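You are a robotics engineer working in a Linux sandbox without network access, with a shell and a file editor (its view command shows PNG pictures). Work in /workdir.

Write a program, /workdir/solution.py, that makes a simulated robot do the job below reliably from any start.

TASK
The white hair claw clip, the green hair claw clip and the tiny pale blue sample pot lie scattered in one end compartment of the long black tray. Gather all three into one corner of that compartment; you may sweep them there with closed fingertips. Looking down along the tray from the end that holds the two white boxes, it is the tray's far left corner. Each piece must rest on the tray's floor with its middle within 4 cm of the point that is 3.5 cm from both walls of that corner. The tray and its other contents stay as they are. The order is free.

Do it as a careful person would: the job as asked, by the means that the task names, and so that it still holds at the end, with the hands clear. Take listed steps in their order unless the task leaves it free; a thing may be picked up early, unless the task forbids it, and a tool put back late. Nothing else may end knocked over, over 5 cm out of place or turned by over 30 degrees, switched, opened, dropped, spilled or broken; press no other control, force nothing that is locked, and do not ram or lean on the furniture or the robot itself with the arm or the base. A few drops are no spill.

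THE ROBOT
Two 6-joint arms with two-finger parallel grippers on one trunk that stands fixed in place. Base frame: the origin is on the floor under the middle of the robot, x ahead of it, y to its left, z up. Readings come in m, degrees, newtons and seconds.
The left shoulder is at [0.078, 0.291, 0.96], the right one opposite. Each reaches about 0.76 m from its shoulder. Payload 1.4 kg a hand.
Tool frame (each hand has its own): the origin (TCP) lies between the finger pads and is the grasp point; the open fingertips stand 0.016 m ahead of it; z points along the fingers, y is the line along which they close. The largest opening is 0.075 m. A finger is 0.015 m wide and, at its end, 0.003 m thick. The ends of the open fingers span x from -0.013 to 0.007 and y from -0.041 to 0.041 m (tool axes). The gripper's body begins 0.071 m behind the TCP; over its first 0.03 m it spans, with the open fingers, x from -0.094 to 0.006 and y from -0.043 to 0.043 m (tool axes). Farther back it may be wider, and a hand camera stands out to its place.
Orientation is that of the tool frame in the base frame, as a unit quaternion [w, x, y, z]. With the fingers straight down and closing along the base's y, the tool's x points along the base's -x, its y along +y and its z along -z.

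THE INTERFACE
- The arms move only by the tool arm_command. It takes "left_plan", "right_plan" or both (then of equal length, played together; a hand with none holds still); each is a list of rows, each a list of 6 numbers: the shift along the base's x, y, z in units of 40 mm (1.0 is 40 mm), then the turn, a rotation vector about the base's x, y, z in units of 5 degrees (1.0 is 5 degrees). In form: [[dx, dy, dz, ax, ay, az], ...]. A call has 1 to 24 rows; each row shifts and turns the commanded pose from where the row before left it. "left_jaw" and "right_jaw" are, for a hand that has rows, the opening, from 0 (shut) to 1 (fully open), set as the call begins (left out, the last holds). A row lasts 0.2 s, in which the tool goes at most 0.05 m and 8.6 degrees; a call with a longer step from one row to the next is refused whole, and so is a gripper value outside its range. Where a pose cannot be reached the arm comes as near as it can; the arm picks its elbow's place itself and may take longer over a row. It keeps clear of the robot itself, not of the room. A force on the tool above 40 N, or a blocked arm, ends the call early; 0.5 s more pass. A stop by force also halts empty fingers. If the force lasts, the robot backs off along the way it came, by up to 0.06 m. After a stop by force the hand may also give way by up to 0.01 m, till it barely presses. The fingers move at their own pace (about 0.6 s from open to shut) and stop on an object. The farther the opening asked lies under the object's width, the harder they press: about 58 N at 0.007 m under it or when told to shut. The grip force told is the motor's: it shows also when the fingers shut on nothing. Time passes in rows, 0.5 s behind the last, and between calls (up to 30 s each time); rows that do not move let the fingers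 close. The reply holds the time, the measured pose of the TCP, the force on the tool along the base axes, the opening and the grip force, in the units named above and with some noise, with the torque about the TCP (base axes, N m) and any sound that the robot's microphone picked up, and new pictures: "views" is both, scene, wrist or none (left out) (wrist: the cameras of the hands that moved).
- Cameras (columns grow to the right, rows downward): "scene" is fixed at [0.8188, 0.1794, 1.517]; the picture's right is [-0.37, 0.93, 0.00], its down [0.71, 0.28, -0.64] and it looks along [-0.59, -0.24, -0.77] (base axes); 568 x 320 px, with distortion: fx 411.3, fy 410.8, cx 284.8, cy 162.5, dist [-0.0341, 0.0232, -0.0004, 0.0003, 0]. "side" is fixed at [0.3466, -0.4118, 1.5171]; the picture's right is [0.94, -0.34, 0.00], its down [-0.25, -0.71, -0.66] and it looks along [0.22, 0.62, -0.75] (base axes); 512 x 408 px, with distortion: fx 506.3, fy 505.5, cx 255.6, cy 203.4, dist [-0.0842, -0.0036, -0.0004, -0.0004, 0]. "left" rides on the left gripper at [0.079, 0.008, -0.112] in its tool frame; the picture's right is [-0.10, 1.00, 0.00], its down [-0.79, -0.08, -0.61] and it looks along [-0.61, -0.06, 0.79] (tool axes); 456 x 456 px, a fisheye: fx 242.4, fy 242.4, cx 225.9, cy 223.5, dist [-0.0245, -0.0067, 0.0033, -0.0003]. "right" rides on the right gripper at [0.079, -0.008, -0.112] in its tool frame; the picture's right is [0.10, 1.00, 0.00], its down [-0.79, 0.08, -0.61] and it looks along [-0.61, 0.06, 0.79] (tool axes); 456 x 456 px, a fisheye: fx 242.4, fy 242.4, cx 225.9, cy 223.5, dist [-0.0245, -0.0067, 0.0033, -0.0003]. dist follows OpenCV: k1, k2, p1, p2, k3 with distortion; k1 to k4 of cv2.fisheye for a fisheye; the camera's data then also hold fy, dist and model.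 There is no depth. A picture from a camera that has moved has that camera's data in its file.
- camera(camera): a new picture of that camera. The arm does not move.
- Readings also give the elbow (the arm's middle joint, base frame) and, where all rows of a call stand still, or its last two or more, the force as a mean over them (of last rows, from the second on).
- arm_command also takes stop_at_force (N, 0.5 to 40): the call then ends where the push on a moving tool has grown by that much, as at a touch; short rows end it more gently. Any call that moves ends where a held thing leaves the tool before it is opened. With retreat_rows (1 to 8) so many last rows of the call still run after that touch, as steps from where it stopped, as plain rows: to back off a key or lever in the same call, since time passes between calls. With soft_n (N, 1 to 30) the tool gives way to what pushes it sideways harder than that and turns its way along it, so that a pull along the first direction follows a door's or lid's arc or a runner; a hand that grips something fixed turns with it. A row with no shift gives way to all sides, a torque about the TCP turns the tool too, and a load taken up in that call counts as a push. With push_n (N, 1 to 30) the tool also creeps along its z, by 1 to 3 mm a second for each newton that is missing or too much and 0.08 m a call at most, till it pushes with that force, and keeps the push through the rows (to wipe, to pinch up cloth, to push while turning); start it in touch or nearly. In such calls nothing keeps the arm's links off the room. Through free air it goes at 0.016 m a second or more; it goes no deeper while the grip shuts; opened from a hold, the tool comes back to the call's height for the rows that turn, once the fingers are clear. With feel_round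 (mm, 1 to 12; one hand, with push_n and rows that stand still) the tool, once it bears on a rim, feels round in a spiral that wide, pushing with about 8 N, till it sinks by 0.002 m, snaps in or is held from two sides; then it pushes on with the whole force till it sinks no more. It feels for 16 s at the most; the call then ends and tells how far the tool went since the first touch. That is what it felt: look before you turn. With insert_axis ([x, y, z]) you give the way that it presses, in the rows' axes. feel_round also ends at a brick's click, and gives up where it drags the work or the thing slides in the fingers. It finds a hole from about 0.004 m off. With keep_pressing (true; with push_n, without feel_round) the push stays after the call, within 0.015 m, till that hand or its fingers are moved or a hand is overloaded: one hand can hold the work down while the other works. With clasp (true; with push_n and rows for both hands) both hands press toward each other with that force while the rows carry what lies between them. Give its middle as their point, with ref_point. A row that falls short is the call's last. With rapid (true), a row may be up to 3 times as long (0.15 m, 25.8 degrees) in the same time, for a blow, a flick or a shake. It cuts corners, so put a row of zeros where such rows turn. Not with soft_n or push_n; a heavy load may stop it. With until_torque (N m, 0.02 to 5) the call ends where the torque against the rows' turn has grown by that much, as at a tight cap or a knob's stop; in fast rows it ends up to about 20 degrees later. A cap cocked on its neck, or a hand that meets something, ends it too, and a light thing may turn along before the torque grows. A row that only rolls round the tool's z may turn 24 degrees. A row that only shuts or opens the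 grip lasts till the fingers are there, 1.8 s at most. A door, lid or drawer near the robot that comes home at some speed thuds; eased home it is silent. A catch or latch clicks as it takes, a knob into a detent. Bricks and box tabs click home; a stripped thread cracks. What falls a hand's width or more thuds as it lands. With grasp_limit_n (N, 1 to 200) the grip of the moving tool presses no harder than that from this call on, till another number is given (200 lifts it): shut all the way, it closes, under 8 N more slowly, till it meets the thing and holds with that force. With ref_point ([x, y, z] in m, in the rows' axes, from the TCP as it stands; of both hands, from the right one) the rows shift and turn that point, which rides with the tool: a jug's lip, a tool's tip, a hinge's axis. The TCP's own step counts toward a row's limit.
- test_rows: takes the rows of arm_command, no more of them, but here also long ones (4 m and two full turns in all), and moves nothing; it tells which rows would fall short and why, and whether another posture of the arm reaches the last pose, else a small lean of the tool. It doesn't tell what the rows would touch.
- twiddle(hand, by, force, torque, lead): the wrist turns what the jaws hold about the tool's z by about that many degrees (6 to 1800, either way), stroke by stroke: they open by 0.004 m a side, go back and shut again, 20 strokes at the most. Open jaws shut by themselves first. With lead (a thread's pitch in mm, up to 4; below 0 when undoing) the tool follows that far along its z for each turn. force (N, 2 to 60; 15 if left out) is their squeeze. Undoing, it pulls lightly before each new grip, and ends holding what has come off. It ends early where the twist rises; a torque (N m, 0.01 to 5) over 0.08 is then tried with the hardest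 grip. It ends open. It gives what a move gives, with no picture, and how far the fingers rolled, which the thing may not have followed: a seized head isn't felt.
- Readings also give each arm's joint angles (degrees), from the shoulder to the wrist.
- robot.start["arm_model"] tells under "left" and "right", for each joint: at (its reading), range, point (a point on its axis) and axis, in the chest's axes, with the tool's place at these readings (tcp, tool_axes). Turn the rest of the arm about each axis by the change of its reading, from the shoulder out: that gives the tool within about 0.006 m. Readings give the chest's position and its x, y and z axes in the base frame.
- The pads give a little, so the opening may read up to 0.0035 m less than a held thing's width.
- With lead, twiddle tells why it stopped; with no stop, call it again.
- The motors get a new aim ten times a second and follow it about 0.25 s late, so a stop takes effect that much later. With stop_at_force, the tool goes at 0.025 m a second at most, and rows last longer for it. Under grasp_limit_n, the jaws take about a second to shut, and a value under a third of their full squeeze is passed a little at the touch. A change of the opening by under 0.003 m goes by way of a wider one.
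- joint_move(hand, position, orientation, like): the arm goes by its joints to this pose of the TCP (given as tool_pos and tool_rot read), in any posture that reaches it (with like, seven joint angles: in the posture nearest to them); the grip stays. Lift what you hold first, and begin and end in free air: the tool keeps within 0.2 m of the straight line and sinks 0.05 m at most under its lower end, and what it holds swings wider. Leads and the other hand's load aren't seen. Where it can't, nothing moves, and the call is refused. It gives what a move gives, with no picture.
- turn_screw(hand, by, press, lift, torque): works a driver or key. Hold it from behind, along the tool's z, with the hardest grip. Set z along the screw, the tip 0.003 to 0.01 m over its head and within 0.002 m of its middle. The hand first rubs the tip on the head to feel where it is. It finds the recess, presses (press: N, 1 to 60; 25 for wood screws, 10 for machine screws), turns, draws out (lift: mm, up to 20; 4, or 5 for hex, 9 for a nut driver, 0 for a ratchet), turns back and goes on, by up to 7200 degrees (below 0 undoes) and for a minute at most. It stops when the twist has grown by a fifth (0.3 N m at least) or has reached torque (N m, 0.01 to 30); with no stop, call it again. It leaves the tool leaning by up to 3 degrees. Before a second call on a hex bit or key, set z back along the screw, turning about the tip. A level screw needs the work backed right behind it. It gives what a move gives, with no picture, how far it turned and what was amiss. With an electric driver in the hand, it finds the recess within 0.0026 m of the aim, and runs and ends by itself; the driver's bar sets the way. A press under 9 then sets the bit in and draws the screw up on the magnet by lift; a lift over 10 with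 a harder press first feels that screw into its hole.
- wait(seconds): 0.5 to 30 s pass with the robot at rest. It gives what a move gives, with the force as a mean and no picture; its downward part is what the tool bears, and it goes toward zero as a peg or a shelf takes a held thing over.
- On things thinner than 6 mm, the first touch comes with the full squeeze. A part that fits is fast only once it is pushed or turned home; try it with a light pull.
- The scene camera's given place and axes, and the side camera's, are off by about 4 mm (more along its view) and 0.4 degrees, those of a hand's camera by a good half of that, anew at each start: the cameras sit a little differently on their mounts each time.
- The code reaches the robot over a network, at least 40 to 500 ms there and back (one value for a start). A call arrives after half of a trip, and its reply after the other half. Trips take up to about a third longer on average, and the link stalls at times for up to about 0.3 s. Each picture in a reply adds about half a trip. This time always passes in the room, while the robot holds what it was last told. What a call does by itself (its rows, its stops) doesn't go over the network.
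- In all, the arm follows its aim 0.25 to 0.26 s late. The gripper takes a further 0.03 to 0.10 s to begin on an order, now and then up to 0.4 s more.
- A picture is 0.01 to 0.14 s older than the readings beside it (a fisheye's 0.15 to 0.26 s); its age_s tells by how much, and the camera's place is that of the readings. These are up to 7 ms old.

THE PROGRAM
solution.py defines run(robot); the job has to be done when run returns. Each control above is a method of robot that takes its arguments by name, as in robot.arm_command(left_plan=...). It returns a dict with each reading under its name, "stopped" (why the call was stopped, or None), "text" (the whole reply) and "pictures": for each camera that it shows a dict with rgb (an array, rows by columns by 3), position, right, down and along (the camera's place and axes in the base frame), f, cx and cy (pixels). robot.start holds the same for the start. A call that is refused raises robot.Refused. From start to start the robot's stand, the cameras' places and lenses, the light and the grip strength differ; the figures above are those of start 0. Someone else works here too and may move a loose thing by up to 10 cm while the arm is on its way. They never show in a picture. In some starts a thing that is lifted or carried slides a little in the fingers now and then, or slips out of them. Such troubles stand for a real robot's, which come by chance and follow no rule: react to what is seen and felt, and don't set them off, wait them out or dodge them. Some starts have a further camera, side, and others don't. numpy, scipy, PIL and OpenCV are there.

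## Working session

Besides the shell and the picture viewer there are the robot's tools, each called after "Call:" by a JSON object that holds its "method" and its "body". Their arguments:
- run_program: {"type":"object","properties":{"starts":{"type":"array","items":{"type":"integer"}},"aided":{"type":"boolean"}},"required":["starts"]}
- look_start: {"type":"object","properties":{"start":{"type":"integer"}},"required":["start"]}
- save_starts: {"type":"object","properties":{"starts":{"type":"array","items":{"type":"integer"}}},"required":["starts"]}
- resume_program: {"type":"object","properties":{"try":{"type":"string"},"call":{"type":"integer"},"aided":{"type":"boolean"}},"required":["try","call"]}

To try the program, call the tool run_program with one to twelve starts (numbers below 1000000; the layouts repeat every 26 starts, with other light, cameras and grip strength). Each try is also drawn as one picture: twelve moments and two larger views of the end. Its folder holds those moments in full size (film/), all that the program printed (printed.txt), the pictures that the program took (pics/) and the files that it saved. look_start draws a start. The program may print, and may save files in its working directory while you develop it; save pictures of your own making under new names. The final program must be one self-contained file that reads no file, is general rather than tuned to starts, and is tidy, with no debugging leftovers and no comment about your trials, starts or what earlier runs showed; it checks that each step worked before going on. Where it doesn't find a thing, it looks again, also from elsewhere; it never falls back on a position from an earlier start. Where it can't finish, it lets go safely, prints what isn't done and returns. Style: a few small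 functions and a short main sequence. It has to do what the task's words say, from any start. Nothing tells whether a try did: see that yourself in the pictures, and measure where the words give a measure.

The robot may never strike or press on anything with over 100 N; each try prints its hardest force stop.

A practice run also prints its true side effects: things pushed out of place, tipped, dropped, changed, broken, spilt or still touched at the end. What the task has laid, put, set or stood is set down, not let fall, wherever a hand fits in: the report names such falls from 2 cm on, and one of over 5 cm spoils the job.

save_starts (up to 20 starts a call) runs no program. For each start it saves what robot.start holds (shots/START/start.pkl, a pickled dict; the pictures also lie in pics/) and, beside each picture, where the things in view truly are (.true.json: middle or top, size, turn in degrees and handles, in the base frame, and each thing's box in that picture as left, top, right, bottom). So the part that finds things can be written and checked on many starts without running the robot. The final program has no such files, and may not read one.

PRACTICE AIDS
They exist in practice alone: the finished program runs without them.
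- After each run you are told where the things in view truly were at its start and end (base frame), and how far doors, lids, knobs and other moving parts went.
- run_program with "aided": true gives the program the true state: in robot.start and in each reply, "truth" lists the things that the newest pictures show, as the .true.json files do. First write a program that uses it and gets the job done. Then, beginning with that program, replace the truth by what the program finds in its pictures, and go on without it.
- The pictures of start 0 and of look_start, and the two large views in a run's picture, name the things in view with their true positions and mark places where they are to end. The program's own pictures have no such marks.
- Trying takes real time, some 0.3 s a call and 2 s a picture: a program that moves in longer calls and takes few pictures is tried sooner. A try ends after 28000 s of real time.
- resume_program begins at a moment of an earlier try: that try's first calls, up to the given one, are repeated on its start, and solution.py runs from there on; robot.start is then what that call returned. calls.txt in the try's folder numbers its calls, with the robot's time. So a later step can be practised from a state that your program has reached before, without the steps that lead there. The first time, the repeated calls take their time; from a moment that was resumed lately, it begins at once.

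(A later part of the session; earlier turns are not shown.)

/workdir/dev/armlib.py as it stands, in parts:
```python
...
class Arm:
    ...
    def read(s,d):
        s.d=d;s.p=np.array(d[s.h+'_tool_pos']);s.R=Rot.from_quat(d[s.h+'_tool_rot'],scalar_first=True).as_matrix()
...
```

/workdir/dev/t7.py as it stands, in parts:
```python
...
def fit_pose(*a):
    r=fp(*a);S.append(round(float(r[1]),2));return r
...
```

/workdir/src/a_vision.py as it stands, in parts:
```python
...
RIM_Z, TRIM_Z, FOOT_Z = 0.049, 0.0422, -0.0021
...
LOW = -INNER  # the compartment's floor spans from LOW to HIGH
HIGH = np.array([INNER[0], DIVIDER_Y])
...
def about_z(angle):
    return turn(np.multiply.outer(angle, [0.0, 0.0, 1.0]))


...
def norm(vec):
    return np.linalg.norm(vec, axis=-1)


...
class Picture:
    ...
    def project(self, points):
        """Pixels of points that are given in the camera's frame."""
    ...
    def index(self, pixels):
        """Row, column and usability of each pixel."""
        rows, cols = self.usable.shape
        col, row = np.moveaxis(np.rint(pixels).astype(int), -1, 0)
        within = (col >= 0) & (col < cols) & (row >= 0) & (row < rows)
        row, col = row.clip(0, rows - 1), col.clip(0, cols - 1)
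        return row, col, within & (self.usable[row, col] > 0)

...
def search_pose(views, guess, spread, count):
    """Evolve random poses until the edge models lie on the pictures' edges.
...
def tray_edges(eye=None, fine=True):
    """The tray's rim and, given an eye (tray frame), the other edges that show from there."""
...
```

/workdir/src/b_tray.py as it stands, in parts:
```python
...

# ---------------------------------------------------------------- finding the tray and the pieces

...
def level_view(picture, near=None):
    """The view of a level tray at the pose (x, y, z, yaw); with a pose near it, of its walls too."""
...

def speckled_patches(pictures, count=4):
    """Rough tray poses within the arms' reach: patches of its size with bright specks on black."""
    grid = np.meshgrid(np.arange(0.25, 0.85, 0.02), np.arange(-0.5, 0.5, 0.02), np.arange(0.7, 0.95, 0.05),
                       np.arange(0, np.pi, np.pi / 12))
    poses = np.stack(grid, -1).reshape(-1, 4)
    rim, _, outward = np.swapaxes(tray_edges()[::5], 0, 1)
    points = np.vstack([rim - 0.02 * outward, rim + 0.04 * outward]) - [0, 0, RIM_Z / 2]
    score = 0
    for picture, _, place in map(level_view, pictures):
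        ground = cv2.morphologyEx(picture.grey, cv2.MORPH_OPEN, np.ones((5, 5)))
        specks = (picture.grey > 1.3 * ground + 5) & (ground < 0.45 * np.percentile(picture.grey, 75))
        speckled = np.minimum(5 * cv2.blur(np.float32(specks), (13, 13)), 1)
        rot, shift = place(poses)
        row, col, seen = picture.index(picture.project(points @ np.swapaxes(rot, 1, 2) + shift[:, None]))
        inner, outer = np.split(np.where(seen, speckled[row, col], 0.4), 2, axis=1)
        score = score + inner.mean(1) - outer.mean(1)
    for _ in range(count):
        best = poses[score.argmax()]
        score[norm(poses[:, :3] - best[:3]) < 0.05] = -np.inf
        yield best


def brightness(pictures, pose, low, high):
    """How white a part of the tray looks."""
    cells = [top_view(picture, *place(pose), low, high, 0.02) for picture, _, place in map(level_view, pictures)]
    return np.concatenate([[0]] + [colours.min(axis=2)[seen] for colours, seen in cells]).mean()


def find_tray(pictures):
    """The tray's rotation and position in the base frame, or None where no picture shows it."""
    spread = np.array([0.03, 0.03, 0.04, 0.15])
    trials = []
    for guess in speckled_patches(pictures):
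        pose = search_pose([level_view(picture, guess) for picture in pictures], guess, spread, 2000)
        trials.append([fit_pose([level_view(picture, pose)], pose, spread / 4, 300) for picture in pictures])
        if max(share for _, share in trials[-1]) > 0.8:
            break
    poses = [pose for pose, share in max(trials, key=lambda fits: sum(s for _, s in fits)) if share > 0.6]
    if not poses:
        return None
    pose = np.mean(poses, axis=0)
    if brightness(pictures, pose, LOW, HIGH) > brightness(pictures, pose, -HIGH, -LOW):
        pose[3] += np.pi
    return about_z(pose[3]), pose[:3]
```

```bash
cd /workdir && cat dev/armlib.py && cat dev/exp2.py && cat dev/rim2.py && cat dev/t5.py && cat dev/t7.py && cat dev/mont.py
```

```text
import numpy as np, pickle
from scipy.spatial.transform import Rotation as Rot
np.set_printoptions(precision=2,suppress=True,linewidth=200)
DOWN=np.diag([-1.,1,-1]);TIP=np.array([0,0,0.016])
def ori(yaw,lx=0,ly=0):
    return Rot.from_rotvec([-ly,lx,0],degrees=True).as_matrix()@Rot.from_euler('Z',yaw,degrees=True).as_matrix()@DOWN
class Arm:
    def __init__(s,robot,hand):
        s.r=robot;s.h=hand;st=robot.start;m=st['arm_model'][hand]
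        A=np.array(st['chest axes']).T;o=np.array(st['chest position'])
        s.use=np.linalg.norm(m['axis'],axis=1)>0.5
        s.axes=np.array(m['axis'])[s.use]@A.T;s.pts=np.array(m['point'])[s.use]@A.T+o
        s.q0=np.array(m['at'])[s.use];s.rng=np.array(m['range'])[s.use]
        s.R0=Rot.from_matrix(A@np.array(m['tool_axes']).T).as_matrix();s.p0=A@m['tcp']+o
        s.read(st);s.cp=s.p.copy();s.cR=s.R.copy();s.log=[dict(d=st,cp=s.cp,cR=s.cR)]
    def fk(s,q):
        R=np.eye(3);t=np.zeros(3);ax=[];pt=[]
        for a,p,d in zip(s.axes,s.pts,np.radians(q-s.q0)):
            ax.append(R@a);pt.append(R@p+t);Rj=Rot.from_rotvec(a*d).as_matrix();t=t+R@(p-Rj@p);R=R@Rj
        p=R@s.p0+t;ax=np.array(ax)
        return p,R@s.R0,np.c_[np.cross(ax,p-np.array(pt)),ax].T
    def ik(s,p,R):
        q=np.array([35,55,50,70,90,0.])
        for i in range(30):
            pp,RR,J=s.fk(q);e=np.r_[p-pp,Rot.from_matrix(R@RR.T).as_rotvec()]
            if abs(e).max()<1e-6: return q
            dq=np.degrees(np.linalg.solve(J.T@J+1e-5*np.eye(6),J.T@e));q=q+dq/max(1,abs(dq).max()/20)
        return q*np.nan
    def ok(s,p,R):
        q=s.ik(p,R);return bool(np.all(q>s.rng[:,0]+[4,4,22,4,4,4])&np.all(q<s.rng[:,1]-4))
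    def read(s,d):
        s.d=d;s.p=np.array(d[s.h+'_tool_pos']);s.R=Rot.from_quat(d[s.h+'_tool_rot'],scalar_first=True).as_matrix()
    def tip(s,p,R,**kw): return s.go(p-R@TIP,R,**kw)
    def go(s,p,R,step=0.02,rest=1,**kw):
        if not s.ok(p,R): print('skip',p,s.ik(p,R));return
        dp=np.array(p)-s.cp;dr=Rot.from_matrix(R@s.cR.T).as_rotvec(degrees=True)
        n=int(max(1,np.ceil(np.linalg.norm(dp)/step),np.ceil(np.linalg.norm(dr)/8)))
        rows=[list(np.r_[dp/0.04,dr/5]/n)]*n+[[0]*6]*rest
        if 'jaw' in kw: kw[s.h+'_jaw']=kw.pop('jaw')
        d=s.r.arm_command(**{s.h+'_plan':rows},**kw);s.read(d);s.cp=np.array(p,float);s.cR=R
        s.log.append(dict(d=d,cp=s.cp,cR=s.cR))
        if d['stopped'] or 'reach' in d['text']: print(len(s.log)-1,d['stopped'],[l for l in d['text'].split('\n') if 'reach' in l])
        return d
    def save(s): pickle.dump(s.log,open('log.pkl','wb'))
def run(robot):
    T=np.array([t for t in robot.start['truth'] if t['name']=='lift-out tray'][0]['centre']);T[2]=0.803
    left=T[1]>0.12;sg=-1 if left else 1
    a=Arm(robot,'left' if left else 'right');W=dict(views='wrist')
    a.tip(T+[-0.08,-0.12,0.14],ori(45*sg,-10,-8*sg),**W)
    a.tip(T+[-0.08,-0.12,0.14],ori(45*sg,-10,-8*sg),jaw=0,rest=5,**W)
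    for yaw,lx,ly in[(90,-8,-15),(45,-14,-10),(0,-18,-3)]:
        R=ori(yaw*sg,lx,ly*sg)
        for p in [(-0.04,-0.10,0.07),(0,-0.07,0.09),(-0.03,-0.135,0.065),(0.0,-0.135,0.065),(0.0,-0.135,0.04),(0.0,-0.135,0.022),(0.008,-0.135,0.022),(0.016,-0.135,0.022),(0.008,-0.135,0.022),(0.0,-0.135,0.022),(0.0,-0.135,0.04),(0.0,-0.135,0.075)]:
            a.tip(T+p,R,step=0.008,**W)
    a.tip(T+[-0.08,-0.12,0.14],ori(45*sg,-10,-8*sg),jaw=1,**W)
    a.save()
import numpy as np,cv2,json,pickle
from scipy.spatial.transform import Rotation as Rot
from scipy.optimize import least_squares
from scipy import ndimage
from cam import proj_cam
from rim import cam_R,edge_maps,inside,hand_pose
G0=dict(HW=0.0675,HL=0.174,OW=0.071,OL=0.1775,OZ=-0.003,LIP=0.044,DY=-0.0635,DZ=0.042)
def edges(g):
    # rows: point, tangent, bright dir, kind, two wall normals
    out=[]
    def seg(a,b,bright,kind,n):
        a=np.array(a,float);b=np.array(b,float);t=(b-a)/np.linalg.norm(b-a)
        for u in (np.arange(n)+1)/(n+1): out.append(np.r_[a+u*(b-a),t,bright,kind])
    for s in(-1,1):
        seg([s*g['HW'],-g['HL'],.049],[s*g['HW'],g['HL'],.049],[s,0,0],0,60)
        seg([-g['HW'],s*g['HL'],.049],[g['HW'],s*g['HL'],.049],[0,s,0],0,26)
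        seg([s*g['OW'],-g['OL'],g['OZ']],[s*g['OW'],g['OL'],g['OZ']],[s,0,0],1,50)
        seg([-g['OW'],s*g['OL'],g['OZ']],[g['OW'],s*g['OL'],g['OZ']],[0,s,0],1,22)
        seg([s*.0715,-.178,g['LIP']],[s*.0715,.178,g['LIP']],[-s,0,0],2,30)
        seg([-.0715,s*.178,g['LIP']],[.0715,s*.178,g['LIP']],[0,-s,0],2,14)
        for r in(-1,1): seg([s*g['OW'],r*g['OL'],0],[s*g['OW'],r*g['OL'],.044],[s,r,0],3,8)
    seg([-g['HW'],g['DY'],g['DZ']],[g['HW'],g['DY'],g['DZ']],[0,1,0],4,20)
    return np.array(out)
def hand_mask(c,tp,tR,opening):
    m=np.zeros(c['rgb'].shape[:2],np.uint8)
    cv2.circle(m,(int(c['cx']),int(c['cy'])),int(c['f']*1.06),1,-1)
    def fill(P):
        uv=proj_cam(c,(np.array(P)@tR.T+tp-c['position'])@cam_R(c))
        cv2.fillConvexPoly(m,cv2.convexHull(uv.astype(np.int32)),0)
    o=opening/2
    for s in(-1,1):
        fill([[x,s*(o+y),z] for x,y,z in[(0.008,-0.004,0.022),(0.008,0.006,0.022),(0.008,0.028,-0.045),(0.008,0.028,-0.075),(-0.06,-0.004,-0.05),(0.008,-0.004,-0.075)]])
    for y0 in np.arange(-0.04,0.04,0.02):
        fill([[x,y,z] for x,z in[(0.006,-0.06),(0.0,-0.1),(-0.01,-0.15)] for y in(y0,y0+0.02)])
    return m>0
def view(c,E,R,t):
    Rt=np.swapaxes(R,-1,-2);P=E[:,:3]@Rt+t[...,None,:]
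    uv=proj_cam(c,P);d=proj_cam(c,P+0.001*E[:,3:6]@Rt)-uv
    n=np.stack([-d[...,1],d[...,0]],-1);n/=np.linalg.norm(n,axis=-1,keepdims=True)
    b=proj_cam(c,P+0.001*E[:,6:9]@Rt)-uv
    return uv,n*np.sign((n*b).sum(-1,keepdims=True))
def facing(E,R,t):
    eye=-R.T@t;k=E[:,9];d=(eye-E[:,:3])*np.sign(E[:,:3])
    out=((eye-E[:,:3])*E[:,6:9]).sum(1)
    return (k==0)|((k==1)&(out>0.015))|((k==2)&(out<-0.015))|((k==3)&(np.maximum(d[:,0],d[:,1])>0.015)&(np.minimum(d[:,0],d[:,1])<0))|((k==4)&(out<-0.01))
E0=edges(G0)
def measure(c,g,mask,E,R,t,r):
    uv,n=view(c,E,R,t);vis=inside(mask,uv)[0]&facing(E,R,t)
    s=np.arange(-r-0.5,r+0.51,0.5);tn=n[:,::-1]*[1,-1]
    Q=uv[:,None,None]+s[:,None,None]*n[:,None,None]+np.array([-1.5,0,1.5])[:,None]*tn[:,None,None]
    prof=ndimage.map_coordinates(g,[Q[...,1],Q[...,0]],order=3,mode='nearest').mean(-1)
    dp=prof[:,2:]-prof[:,:-2];k=dp.argmax(1);ok=vis&(dp.max(1)>2.5)&(k>0)&(k<dp.shape[1]-1)
    kk=k.clip(1,dp.shape[1]-2);i=np.arange(len(k));a,b,cc=dp[i,kk-1],dp[i,kk],dp[i,kk+1]
    off=s[kk+1]+0.25*(a-cc)/np.minimum(a-2*b+cc,-1e-6)
    return uv+np.where(ok,off,0)[:,None]*n,n,ok,vis
def fit(c,mask,pose,sig,E=E0,x0=None,rng=np.random.default_rng(0),kinds=(0,1,3)):
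    x=x0
    if x0 is None:
        D,e=edge_maps(c,mask);nb=len(D)
        X=rng.normal(size=(2500,len(sig)))*sig
        Ec=E[facing(E,*pose(0*sig))&np.isin(E[:,9],(0,1,3))][::3]
        for it,cap in enumerate([20,15,12,9,7,5,4,3]):
            uv,n=view(c,Ec,*pose(X));ok,ix,iy=inside(mask,uv)
            b=np.rint(np.arctan2(n[...,1],n[...,0])/2/np.pi*nb).astype(int)%nb
            cost=np.where(ok,np.minimum(D[b,iy,ix]/cap,1),0.6).mean(1)+0.002*((X/sig)**2).sum(1)
            B=X[np.argsort(cost)[:40]]
            X=B[rng.integers(40,size=600)]+0.6*(B[rng.integers(40,size=600)]-B[rng.integers(40,size=600)]);X[:40]=B
        x=B[0]
    g=cv2.GaussianBlur(cv2.cvtColor(c['rgb'],cv2.COLOR_RGB2GRAY).astype(np.float32),(0,0),0.6)
    for r in[5,3,2.5]:
        hit,n,ok,vis=measure(c,g,mask,E,*pose(x),r);use=ok&np.isin(E[:,9],kinds)
        def dist(x):
            R,t=pose(x);return((proj_cam(c,E[:,:3]@R.T+t)-hit)*n).sum(1)
        def res(x):
            d=dist(x)[use]/0.5
            return np.r_[np.sign(d)*np.sqrt(np.log1p(d*d)),0.5*x/sig]
        sol=least_squares(res,x,x_scale=sig);x=sol.x
    return dict(x=x,ok=ok,d=dist(x),hit=hit,n=n,vis=vis,sd=np.sqrt(np.diag(np.linalg.inv(sol.jac.T@sol.jac))),g=g)
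def draw(c,pose,f,mask,E=E0,s=2):
    im=(255*(c['rgb'][...,::-1]/255.)**.6).astype(np.uint8);im[~mask]//=2;im=cv2.resize(im,None,fx=s,fy=s)
    for u,o,v in zip(view(c,E,*pose(f['x']))[0],f['ok']&(abs(f['d'])<1),f['vis']):
        if v: cv2.circle(im,tuple(np.rint((u+.5)*s-.5).astype(int)),1,(0,255,0) if o else (0,0,255),-1)
    return im
import sys;sys.path[:0]=['dev','src']
from a_vision import *
from rim2 import hand_mask
import pickle,time
np.set_printoptions(precision=1,suppress=True,linewidth=160)
SIG=np.r_[[0.008]*3,[0.06]*3];S2=np.r_[[0.003]*3,[0.02]*3]
out={}
for run,h,T in[('004_start0','left',[.5,.15,.803]),('004_start2','right',[.55,.05,.803]),('004_start3','right',[.5,.1,.803])]:
    L=pickle.load(open(f'runs/{run}/log.pkl','rb'));x=None;T=np.array(T);X=[]
    for k,l in enumerate(L):
        d=l['d'];c=d['pictures'][h];tp=np.array(d[h+'_tool_pos']);tR=Rotation.from_quat(d[h+'_tool_rot'],scalar_first=True).as_matrix()
        P=Picture(c);P.usable=hand_mask(c,tp,tR,d[h+'_opening']);tip=tp+0.016*tR[:,2]
        def place(x):
            E=turn(x[...,3:]);R=np.swapaxes(E@P.rot,-1,-2)
            return R,apply(R,T-tip-x[...,:3]-E@(P.pos-tip))
        v=[(P,tray_edges(P.pos-T),place)];t=time.time()
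        x1,s1=fit_pose(v,0*SIG,SIG);t=time.time()-t
        x,s=(x1,s1) if k<2 else fit_pose(v,x,S2);X.append(np.r_[x[:3]*1000,np.degrees(x[3:]),s*100]);out[run,k]=x
        if run=='004_start0' and k%2 or abs(x-x1)[:3].max()>0.001: print(k,x[:3]*1000,np.degrees(x[3:]),round(s,2),'| cold diff',(x1-x)[:3]*1000,round(s1,2),round(t,2))
    print(run,np.min(X[1:],0),np.max(X[1:],0))
pickle.dump(out,open('dev/X.pkl','wb'))
import sys,pickle,time,json
exec(open('src/a_vision.py').read()+open('src/b_tray.py').read())
np.set_printoptions(precision=1,suppress=True,linewidth=160)
fp=fit_pose;S=[]
def fit_pose(*a):
    r=fp(*a);S.append(round(float(r[1]),2));return r
for s in range(int(sys.argv[1]),int(sys.argv[2])):
    d=pickle.load(open(f'shots/{s}/start.pkl','rb'))
    T=np.array([t for t in json.load(open(f'shots/{s}/pics/000_scene.true.json'))['things'] if t['name']=='lift-out tray'][0]['centre']);T[2]=.803
    o=f'{s} '
    for cams in(['scene'],['side'],['scene','side']):
        t=time.time();S.clear();r=find_tray([Picture(d['pictures'][c]) for c in cams])
        o+=' | '+('None' if r is None else f"{(r[1]-T)*1000} {np.degrees(np.arctan2(r[0][1,0],r[0][0,0])):.1f}")+f' {S} {time.time()-t:.1f}s'
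    print(o,flush=True)
import sys,cv2,numpy as np
def mont(files,out,cols,scale=1.0):
    ims=[cv2.imread(f) for f in files]
    h=max(i.shape[0] for i in ims);w=max(i.shape[1] for i in ims)
    rows=(len(ims)+cols-1)//cols
    M=np.zeros((rows*h,cols*w,3),np.uint8)
    for k,i in enumerate(ims):
        M[k//cols*h:k//cols*h+i.shape[0],k%cols*w:k%cols*w+i.shape[1]]=i
    cv2.imwrite(out,cv2.resize(M,None,fx=scale,fy=scale,interpolation=cv2.INTER_CUBIC if scale>1 else cv2.INTER_AREA))
if __name__=='__main__':
    mont(sys.argv[4:],sys.argv[1],int(sys.argv[2]),float(sys.argv[3]))
```

View /workdir/start0/pics/000_scene.png

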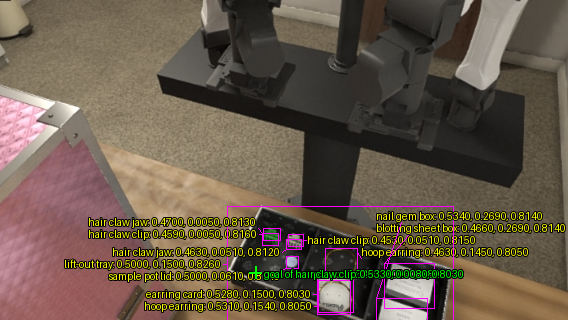

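```bash
cd /workdir && rm -f dev/V.pkl dev/V2.pkl && ls runs/004_start2/pics | head -20 && ls runs/003_start1/pics | head -40 && cat shots/1/pics/000_scene.true.json | head -c 3500; python3 dev/mont.py /tmp/m.png 3 1 shots/7/pics/000_scene.png shots/30/pics/000_scene.png shots/32/pics/000_scene.png shots/7/pics/000_right.png shots/30/pics/000_right.png shots/32/pics/000_right.png shots/7/pics/000_left.png shots/30/pics/000_left.png shots/32/pics/000_left.png
```

```text
000_left.json
000_left.png
000_right.json
000_right.png
000_scene.json
000_scene.png
000_side.json
000_side.png
001_right.json
001_right.png
002_right.json
002_right.png
004_right.json
004_right.png
005_right.json
005_right.png
007_right.json
007_right.png
008_right.json
008_right.png
000_left.json
000_left.png
000_right.json
000_right.png
000_scene.json
000_scene.png
000_side.json
000_side.png
001_right.json
001_right.png
001_scene.json
001_scene.png
002_right.json
002_right.png
002_scene.json
002_scene.png
004_right.json
004_right.png
005_right.json
005_right.png
005_scene.json
005_scene.png
011_right.json
011_right.png
018_right.json
018_right.png
025_right.json
025_right.png
032_right.json
032_right.png
039_right.json
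039_right.png
046_right.json
046_right.png
048_right.json
048_right.png
049_right.json
049_right.png
050_right.json
050_right.png
{"time_s": 0.0, "things": [{"name": "lift-out tray lash compartment", "top": [0.5, -0.069, 0.803], "size": [0.108, 0.134], "yaw": -90.0}, {"name": "hair claw clip", "centre": [0.459, -0.095, 0.816], "size": [0.033, 0.01, 0.025], "yaw": -90.0, "tilt": 0, "foot_top_z": [0.803, 0.828], "box": [268, 226, 283, 236]}, {"name": "hair claw clip", "centre": [0.453, -0.049, 0.815], "size": [0.031, 0.009, 0.024], "yaw": -90.0, "tilt": 0, "foot_top_z": [0.803, 0.827], "box": [290, 222, 305, 229]}, {"name": "hair claw jaw", "centre": [0.47, -0.095, 0.813], "moves": "turns", "axis": [0.0, -1.0, 0.0], "pivot": [0.464, -0.095, 0.82], "now": -0.0, "shut_open": [0.0, 50.0], "box": [268, 231, 283, 240]}, {"name": "hoop earring", "centre": [0.463, 0.045, 0.805], "size": [0.06, 0.06, 0.003], "yaw": -80.0, "tilt": 0, "foot_top_z": [0.803, 0.806], "box": [328, 218, 357, 242]}, {"name": "hair claw jaw", "centre": [0.463, -0.049, 0.812], "moves": "turns", "axis": [0.0, -1.0, 0.0], "pivot": [0.458, -0.049, 0.819], "now": -0.0, "shut_open": [0.0, 50.0], "box": [290, 228, 305, 236]}, {"name": "blotting sheet box", "centre": [0.466, 0.169, 0.814], "size": [0.074, 0.05, 0.022], "yaw": -91.0, "tilt": 0, "foot_top_z": [0.803, 0.825], "box": [381, 210, 425, 238]}, {"name": "lift-out tray", "centre": [0.5, 0.05, 0.826], "size": [0.356, 0.143, 0.052], "yaw": -90.0, "tilt": 0, "foot_top_z": [0.8, 0.852], "box": [257, 196, 457, 287]}, {"name": "sample pot lid", "centre": [0.5, -0.039, 0.814], "size": [0.022, 0.022, 0.007], "yaw": -90.0, "tilt": 0, "foot_top_z": [0.811, 0.818], "box": [300, 240, 310, 252]}, {"name": "earring card", "centre": [0.528, 0.05, 0.803], "size": [0.056, 0.066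, 0.001], "yaw": -76.0, "tilt": 0, "foot_top_z": [0.803, 0.804], "box": [332, 240, 369, 264]}, {"name": "hoop earring", "centre": [0.531, 0.054, 0.805], "size": [0.062, 0.062, 0.003], "yaw": 180.0, "tilt": 0, "foot_top_z": [0.804, 0.807], "box": [339, 244, 370, 264]}, {"name": "nail gem box", "centre": [0.534, 0.169, 0.814], "size": [0.074, 0.05, 0.022], "yaw": -89.0, "tilt": 0, "foot_top_z": [0.803, 0.825], "box": [390, 236, 437, 259]}]}
```

View /tmp/m.png

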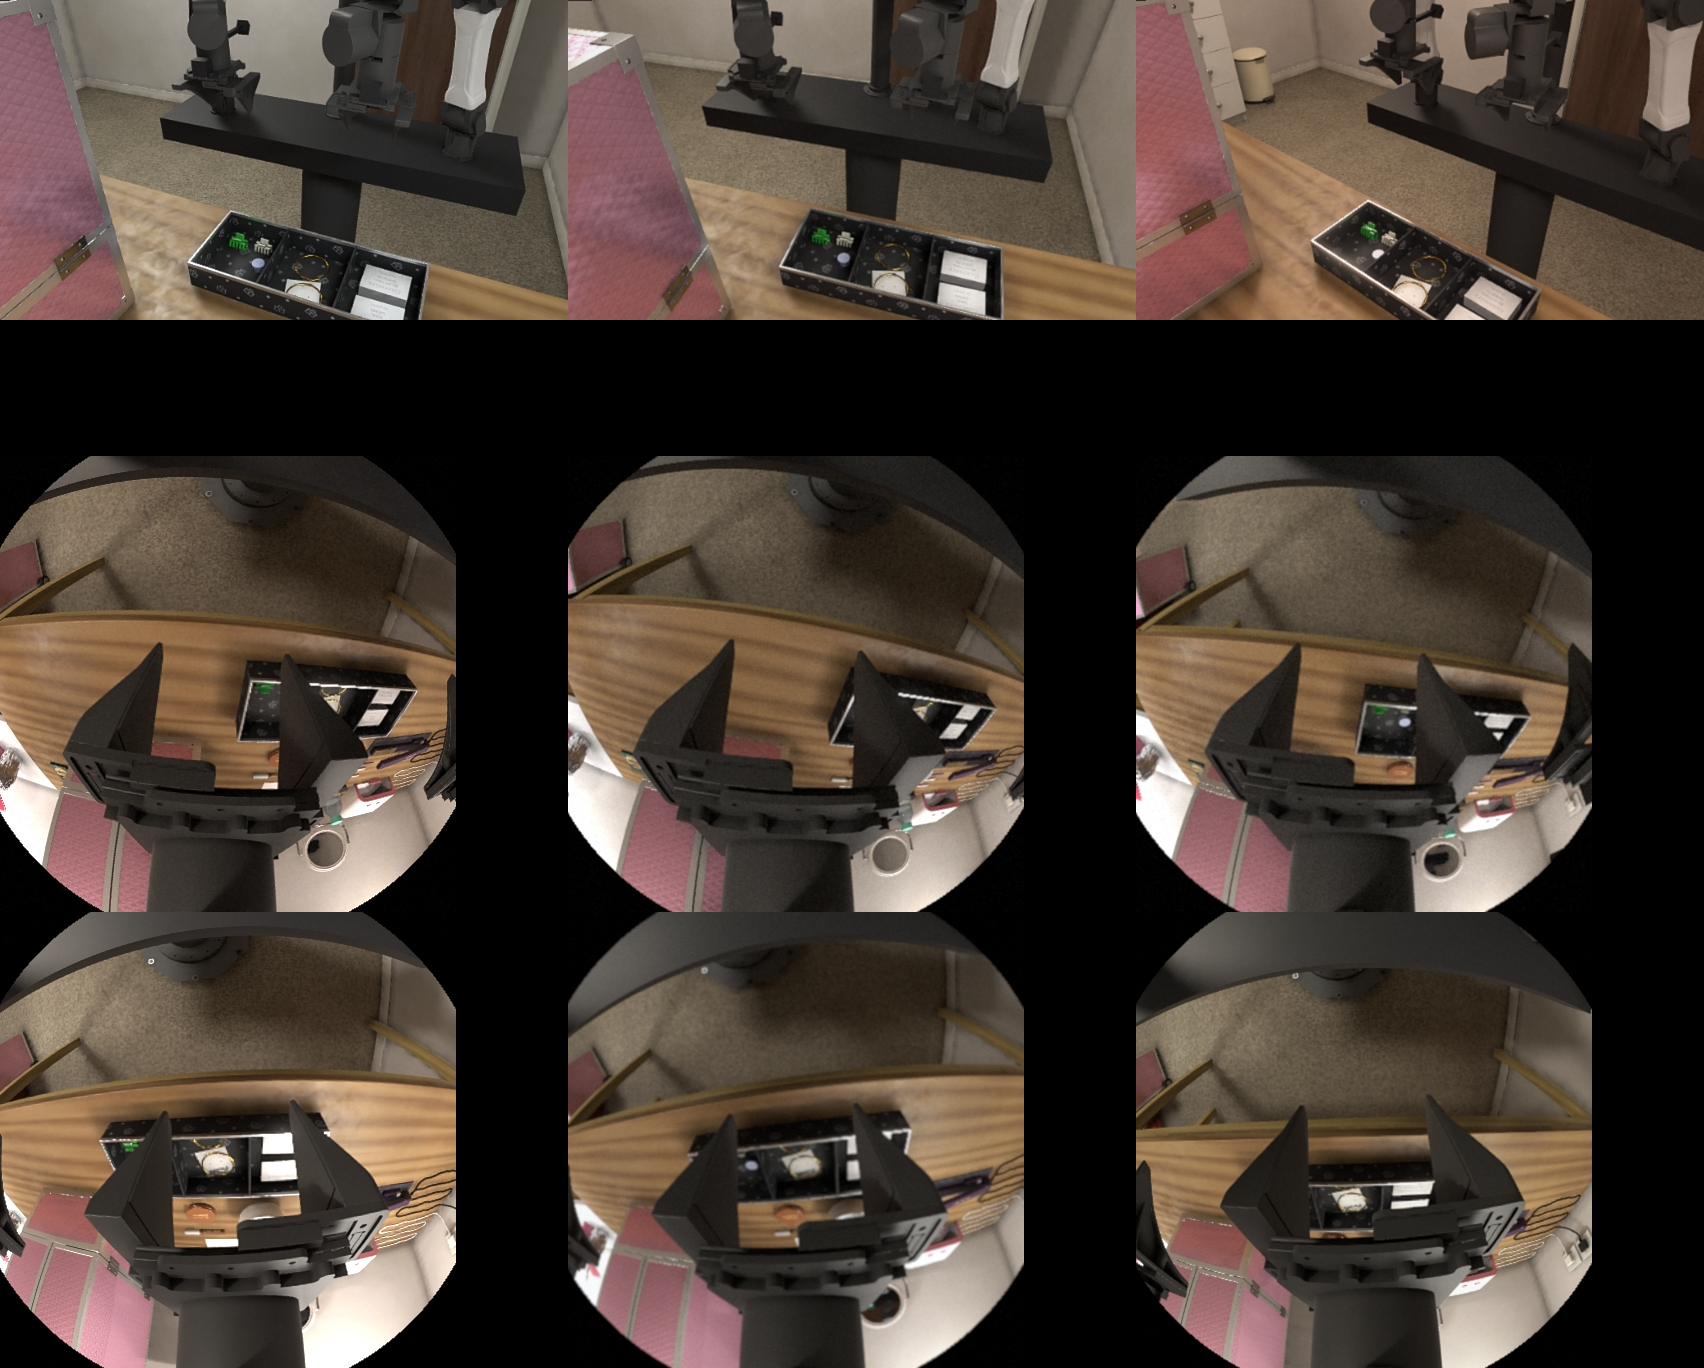

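```bash
cd /workdir && python3 - <<'E'
import re
s=open('src/b_tray.py').read()
a=s.index('def speckled_patches');b=s.index('def brightness')
s=s[:a]+'''def black_patches(pictures, count=5):
    """Rough tray poses within the arms' reach: black patches of its size on a brighter ground."""
    grid = np.meshgrid(np.arange(0.25, 0.85, 0.02), np.arange(-0.5, 0.5, 0.02), np.arange(0.68, 0.95, 0.04),
                       np.arange(0, np.pi, np.pi / 12))
    poses = np.stack(grid, -1).reshape(-1, 4)
    rim, _, outward = np.swapaxes(tray_edges()[::7], 0, 1)
    points = np.vstack([rim - 0.015 * outward, rim + 0.045 * outward]) - [0, 0, RIM_Z / 2]
    score = 0
    for picture, _, place in map(level_view, pictures):
        ground = cv2.morphologyEx(picture.rgb.max(axis=2), cv2.MORPH_OPEN, np.ones((7, 7)))
        black = cv2.blur(np.float32(ground < 0.4 * np.percentile(ground, 75)), (7, 7))
        rot, shift = place(poses)
        row, col, seen = picture.index(picture.project(points @ np.swapaxes(rot, 1, 2) + shift[:, None]))
        inner, outer = np.split(np.where(seen, black[row, col], 0.4), 2, axis=1)
        score = score + inner.mean(1) - outer.mean(1)
    for _ in range(count):
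        best = poses[score.argmax()]
        score[(norm(poses[:, :3] - best[:3]) < 0.05) & (abs(np.sin(poses[:, 3] - best[3])) < 0.3)] = -np.inf
        yield best


'''+s[b:]
a=s.index('def find_tray')
s=s[:a]+'''def find_tray(fixed, others):
    """The tray's rotation and position in the base frame, or None where no fixed camera shows it."""
    spread = np.array([0.02, 0.02, 0.03, 0.12])
    trials = []
    for guess in black_patches(fixed + others):
        pose = search_pose([level_view(picture, guess) for picture in fixed], guess, spread, 2000)
        trials.append([fit_pose([level_view(picture, pose)], pose, spread / 3, 300) for picture in fixed])
        if max(share for _, share in trials[-1]) > 0.8:
            break
    poses = [pose for pose, share in max(trials, key=lambda fits: sum(s for _, s in fits)) if share > 0.6]
    if not poses:
        return None
    pose = np.mean(poses, axis=0)
    if brightness(fixed + others, pose, LOW, HIGH) > brightness(fixed + others, pose, -HIGH, -LOW):
        pose[3] += np.pi
    return about_z(pose[3]), pose[:3]
'''
a=s.index('# ---------------------------------------------------------------- finding the tray')
s=s[:a]+'''class HandPicture(Picture):
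    """A hand camera's picture, in which the gripper and the lens's border are masked out."""

    def __init__(self, reply, side):
        super().__init__(reply["pictures"][side])
        self.opening = reply[f"{side}_opening"]
        self.tool_pos, self.tool_rot = tool_pose(reply, side)
        self.mount = self.rot.T @ self.tool_rot, self.rot.T @ (self.tool_pos - self.pos)
        finger = np.array([[8, -4, 22], [8, 6, 22], [8, 28, -45], [8, 28, -75], [-60, -4, -50], [8, -4, -75]])
        parts = [(finger + [0, 500 * self.opening, 0]) * [1, sign, 1] for sign in (-1, 1)]
        parts += [np.array([[x, y + dy, z] for x, z in ((6, -60), (0, -100), (-10, -150)) for dy in (0, 20)])
                  for y in range(-40, 40, 20)]
        self.usable[:] = 0
        cv2.circle(self.usable, (int(self.data["cx"]), int(self.data["cy"])), int(1.06 * self.data["f"]), 1, -1)
        for part in parts:
            pixels = self.project(part / 1000 @ self.mount[0].T + self.mount[1])
            cv2.fillConvexPoly(self.usable, cv2.convexHull(pixels.astype(np.int32)), 0)


def tool_pose(reply, side):
    return np.array(reply[f"{side}_tool_pos"]), Rotation.from_quat(np.roll(reply[f"{side}_tool_rot"], -1)).as_matrix()


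'''+s[a:]
open('src/b_tray.py','w').write(s)
s=open('dev/t7.py').read().replace("for c in cams])","for c in cams],[HandPicture(d,h) for h in('left','right')])")
open('dev/t7.py','w').write(s)
E
export OMP_NUM_THREADS=1 OPENBLAS_NUM_THREADS=1; (python3 dev/t7.py 0 20 >/tmp/a.txt 2>&1 & python3 dev/t7.py 20 40 >/tmp/b.txt 2>&1; wait); cat /tmp/a.txt /tmp/b.txt
```

```text
0  | [-1.7  3.1  8.7] 0.1 [0.99] 5.1s | [ 1.   0.2 -2.2] 0.3 [0.8, 0.57, 0.8, 0.8, 0.8] 9.2s | [-0.4  1.6  3.3] 0.2 [0.99, 0.8] 6.0s
1  | [3.5 5.  2.6] -0.1 [0.88] 3.9s | [-0.6 -0.2 -2.6] 0.1 [1.0] 4.0s | [1.4 2.5 0. ] 0.0 [0.88, 1.0] 5.9s
2  | [-10.6   5.3   0.6] -0.0 [0.95] 4.0s | [-2.9 -1.7  2.8] -0.2 [0.86] 4.6s | [-6.8  1.8  1.8] -0.1 [0.95, 0.86] 5.4s
3  | [-4.1  6.8 -6. ] -0.3 [0.95] 5.5s | [-0.4  2.7 -2. ] 0.3 [0.59, 0.93] 5.3s | [-2.3  4.7 -3.9] 0.0 [0.95, 0.93] 6.6s
4  | [ 5.7 -2.2 -3.5] -0.2 [0.83] 3.8s | [ 2.6  2.5 -2.5] -0.1 [0.94] 4.5s | [ 4.1  0.1 -2.9] -0.1 [0.83, 0.94] 6.3s
5  | [-2.   0.1 -7.7] -0.3 [0.93] 3.9s | [ 0.3  4.5 -1.4] -0.1 [0.97] 4.4s | [-0.7  1.9 -4.1] -0.2 [0.9, 0.97] 6.9s
6  | [-1.7 -5.4 -7.2] -0.1 [0.83] 3.9s | [-0.8  3.2 -3.3] -0.2 [0.67, 0.68, 0.69, 0.54, 0.69] 7.9s | [-2.  -2.  -4.2] -0.1 [0.83, 0.68] 5.9s
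7  | [ 4.5 -0.9 -4.9] 0.2 [0.8] 4.1s | [-0.6 -1.8 -1.3] 0.1 [0.91] 3.7s | [ 1.9 -1.4 -3.1] 0.2 [0.8, 0.91] 5.9s
8  | [-3.8 -3.3 -8. ] -0.3 [0.8, 0.57, 0.8, 0.52, 0.7] 8.4s | [ -5.7  10.6 -10.8] 0.2 [0.89] 3.7s | [-4.7  2.9 -8.7] -0.0 [0.8, 0.88] 6.1s
9  | [ 5.1  0.1 -7.9] -0.1 [0.89] 4.2s | [-2.7 -1.  -2.3] 0.3 [0.81] 4.2s | [ 1.2 -0.5 -5.1] 0.1 [0.89, 0.81] 6.2s
10  | [2.8 0.2 1.7] -0.1 [0.77, 0.57, 0.77, 0.49, 0.77] 7.8s | [ 2.2  0.2 -3.3] 0.1 [0.9] 4.6s | [ 2.5  0.2 -0.8] -0.0 [0.77, 0.9] 6.1s
11  | [3.8 2.1 0.5] -0.6 [0.9] 4.1s | [-3.4 -0.4 -2.5] 0.0 [1.0] 4.4s | [ 0.2  0.9 -1. ] -0.3 [0.9, 0.99] 6.2s
12  | [ -3.9   1.5 -11.3] -0.1 [0.9] 4.3s | [ 6.4 -2.  -0.3] 0.0 [0.85] 4.7s | [ 1.2 -0.3 -5.8] -0.0 [0.9, 0.85] 6.2s
13  | [-3.3 -0.2  3. ] -0.2 [0.96] 4.2s | [ 4.8 -5.3 -3.7] 0.4 [0.93] 4.6s | [ 0.8 -2.8 -0.2] 0.1 [0.96, 0.94] 7.1s
14  | [-4.5  4.1 -9.3] -0.3 [0.89] 4.6s | [-3.8 -7.2 -6.4] -0.2 [0.76, 0.61, 0.76, 0.76, 0.76] 7.8s | [-4.1 -1.6 -7.7] -0.2 [0.89, 0.76] 5.8s
15  | [ 4.4 -0.6  0.5] -0.4 [0.93] 3.9s | [-3.6  2.6 -4.5] 0.0 [0.88] 4.3s | [ 0.4  1.  -2. ] -0.2 [0.93, 0.88] 5.1s
16  | [-6.2 -1.   5.1] -0.3 [0.89] 4.1s | [ 1.2  0.9 -3.7] -0.1 [0.9] 4.5s | [-2.5 -0.1  0.7] -0.2 [0.89, 0.9] 6.9s
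17  | [-3.9 -3.  -3.5] -0.3 [0.85] 4.4s | [-2.2 -0.7 -5.7] 0.1 [0.9] 4.7s | [-3.1 -1.9 -4.6] -0.1 [0.85, 0.9] 6.4s
18  | [-1.1 -3.8 -2.8] -0.3 [0.91] 4.3s | [-3.9  4.6 -3.9] 0.2 [0.91] 3.9s | [-2.6  0.4 -3.3] -0.0 [0.91, 0.91] 5.9s
19  | [-2.4 -5.7 -0.6] -0.0 [0.98] 3.7s | [ -1.1   5.9 -10.1] 0.0 [1.0] 4.5s | [-1.6 -0.4 -4.7] -0.0 [0.98, 0.99] 6.3s
20  | [-3.2  4.2 -2.3] -0.2 [0.87] 5.3s | [-0.2 -3.8  2.2] 0.2 [0.71, 0.54, 0.45, 0.7, 0.71] 9.0s | [-1.7  0.2  0. ] 0.0 [0.87, 0.71] 5.8s
21  | [-8.1 -2.7 -6.2] 0.2 [0.98] 4.2s | [ 0.1  2.  -4.2] 0.0 [0.89] 4.1s | [-4.  -0.4 -5.1] 0.1 [0.98, 0.89] 5.6s
22  | [-2.2  4.   3.6] -0.3 [0.82] 4.0s | [-0.   0.8  0.3] 0.1 [0.9] 4.8s | [-1.1  2.4  2. ] -0.1 [0.82, 0.9] 5.5s
23  | [-6.1  5.4 -9.8] 0.1 [0.96] 4.0s | [-2.7 -5.  -4.8] -0.2 [0.99] 4.2s | [-4.4  0.3 -7.1] -0.1 [0.96, 1.0] 6.1s
24  | [-3.1 -6.8 -8.3] -0.3 [0.84] 4.0s | [-3.6  2.9 -4.7] -0.1 [0.89] 3.8s | [-3.4 -1.9 -6.5] -0.2 [0.84, 0.89] 5.0s
25  | [-0.9 -1.6 -7.2] -0.1 [0.89] 4.2s | [ 0.1  1.7 -1.9] 0.0 [0.89] 3.8s | [-0.4  0.1 -4.5] -0.1 [0.89, 0.89] 7.4s
26  | [ 1.6 -1.7 -2.8] -0.5 [0.88] 3.8s | [-1.7  0.2 -5.7] 0.1 [0.9] 4.1s | [-0.  -0.7 -4.2] -0.2 [0.88, 0.9] 6.0s
27  | [-6.2  5.7 -4.5] -0.3 [0.95] 4.6s | [ -5.   -4.  -11.7] -0.2 [0.94] 4.1s | [-5.6  0.8 -8. ] -0.2 [0.95, 0.94] 6.8s
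28  | [1.3 7.9 5.3] 0.0 [0.97] 4.1s | [ 0.8 -1.3 -7. ] 0.2 [0.95] 4.2s | [ 1.   3.4 -0.7] 0.1 [0.97, 0.95] 5.4s
29  | [ 0.7  2.1 -5.9] -0.1 [0.87] 4.4s | [-1.  -0.7 -1.5] 0.0 [0.51, 0.7, 0.7, 0.45, 0.7] 8.6s | [-0.1  0.7 -3.7] -0.1 [0.87, 0.7] 5.9s
30  | [-1.4 -1.2 -1.3] -0.3 [0.75, 0.64, 0.75, 0.51, 0.75] 8.2s | [ 2.5  9.8 -3. ] -0.3 [0.78, 0.79, 0.46, 0.62, 0.8] 8.2s | [ 0.3  3.6 -1.3] -0.3 [0.75, 0.76, 0.57, 0.55, 0.75, 0.76, 0.75, 0.76, 0.74, 0.49] 14.0s
31  | [ -6.2  -4.7 -10.6] -0.2 [0.99] 4.5s | [ 0.2 -1.1 -2.9] -0.1 [0.99] 4.0s | [-3.  -2.9 -6.7] -0.2 [0.99, 0.99] 6.4s
32  | [-3.8 -1.4 -2.2] -0.6 [0.89] 4.7s | [-1.7 -0.2  0.1] -0.0 [0.69, 0.69, 0.69, 0.69, 0.69] 9.1s | [-2.7 -0.7 -1.1] -0.3 [0.89, 0.69] 6.5s
33  | [ 1.1 -4.3 -8. ] 0.0 [0.99] 4.7s | [ 1.2  5.6 -0.9] 0.0 [0.81] 4.6s | [ 1.2  0.8 -4.1] 0.0 [0.99, 0.81] 5.8s
34  | [-0.  -5.7  5.4] 0.1 [0.82] 4.2s | [-3.   5.8 -3.7] 0.3 [0.88] 4.2s | [-1.5 -0.1  1. ] 0.2 [0.82, 0.88] 5.5s
35  | [ 1.8 -0.  -2. ] -0.1 [0.9] 3.9s | [-4.2  5.5 -2.1] 0.2 [0.89] 3.9s | [-1.2  2.7 -2.1] 0.1 [0.89, 0.89] 6.2s
36  | [-5.4 -3.9  2.7] -0.4 [0.8, 0.49, 0.8, 0.8, 0.8] 8.3s | [ 3.1 -2.8 -0.5] -0.1 [0.89] 4.2s | [-1.2 -3.4  1.2] -0.3 [0.8, 0.89] 7.2s
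37  | [ 3.4 -3.7 -4.2] -0.2 [0.84] 3.9s | [-2.1  0.9 -3.3] 0.0 [0.89] 4.2s | [ 0.6 -1.4 -3.8] -0.1 [0.84, 0.89] 6.1s
38  | [-1.  -0.4 -1.3] -0.4 [0.97] 3.9s | [  2.    8.5 -12.1] -0.2 [0.89] 4.5s | [ 0.4  3.2 -5.8] -0.3 [0.97, 0.9] 5.6s
39  | [ 3.7 -2.5 -4.8] 0.2 [0.88] 3.9s | [-0.4  3.9 -3.9] -0.0 [0.89] 4.3s | [ 1.7  0.7 -4.3] 0.1 [0.88, 0.89] 6.6s
```

```bash
cd /workdir && ls runs/003_start1/pics/*right.png | tail -12 && python3 dev/mont.py /tmp/m.png 4 1 $(ls runs/003_start1/pics/*right.png | tail -8)
```

```text
runs/003_start1/pics/005_right.png
runs/003_start1/pics/011_right.png
runs/003_start1/pics/018_right.png
runs/003_start1/pics/025_right.png
runs/003_start1/pics/032_right.png
runs/003_start1/pics/039_right.png
runs/003_start1/pics/046_right.png
runs/003_start1/pics/048_right.png
runs/003_start1/pics/049_right.png
runs/003_start1/pics/050_right.png
runs/003_start1/pics/051_right.png
runs/003_start1/pics/053_right.png
```

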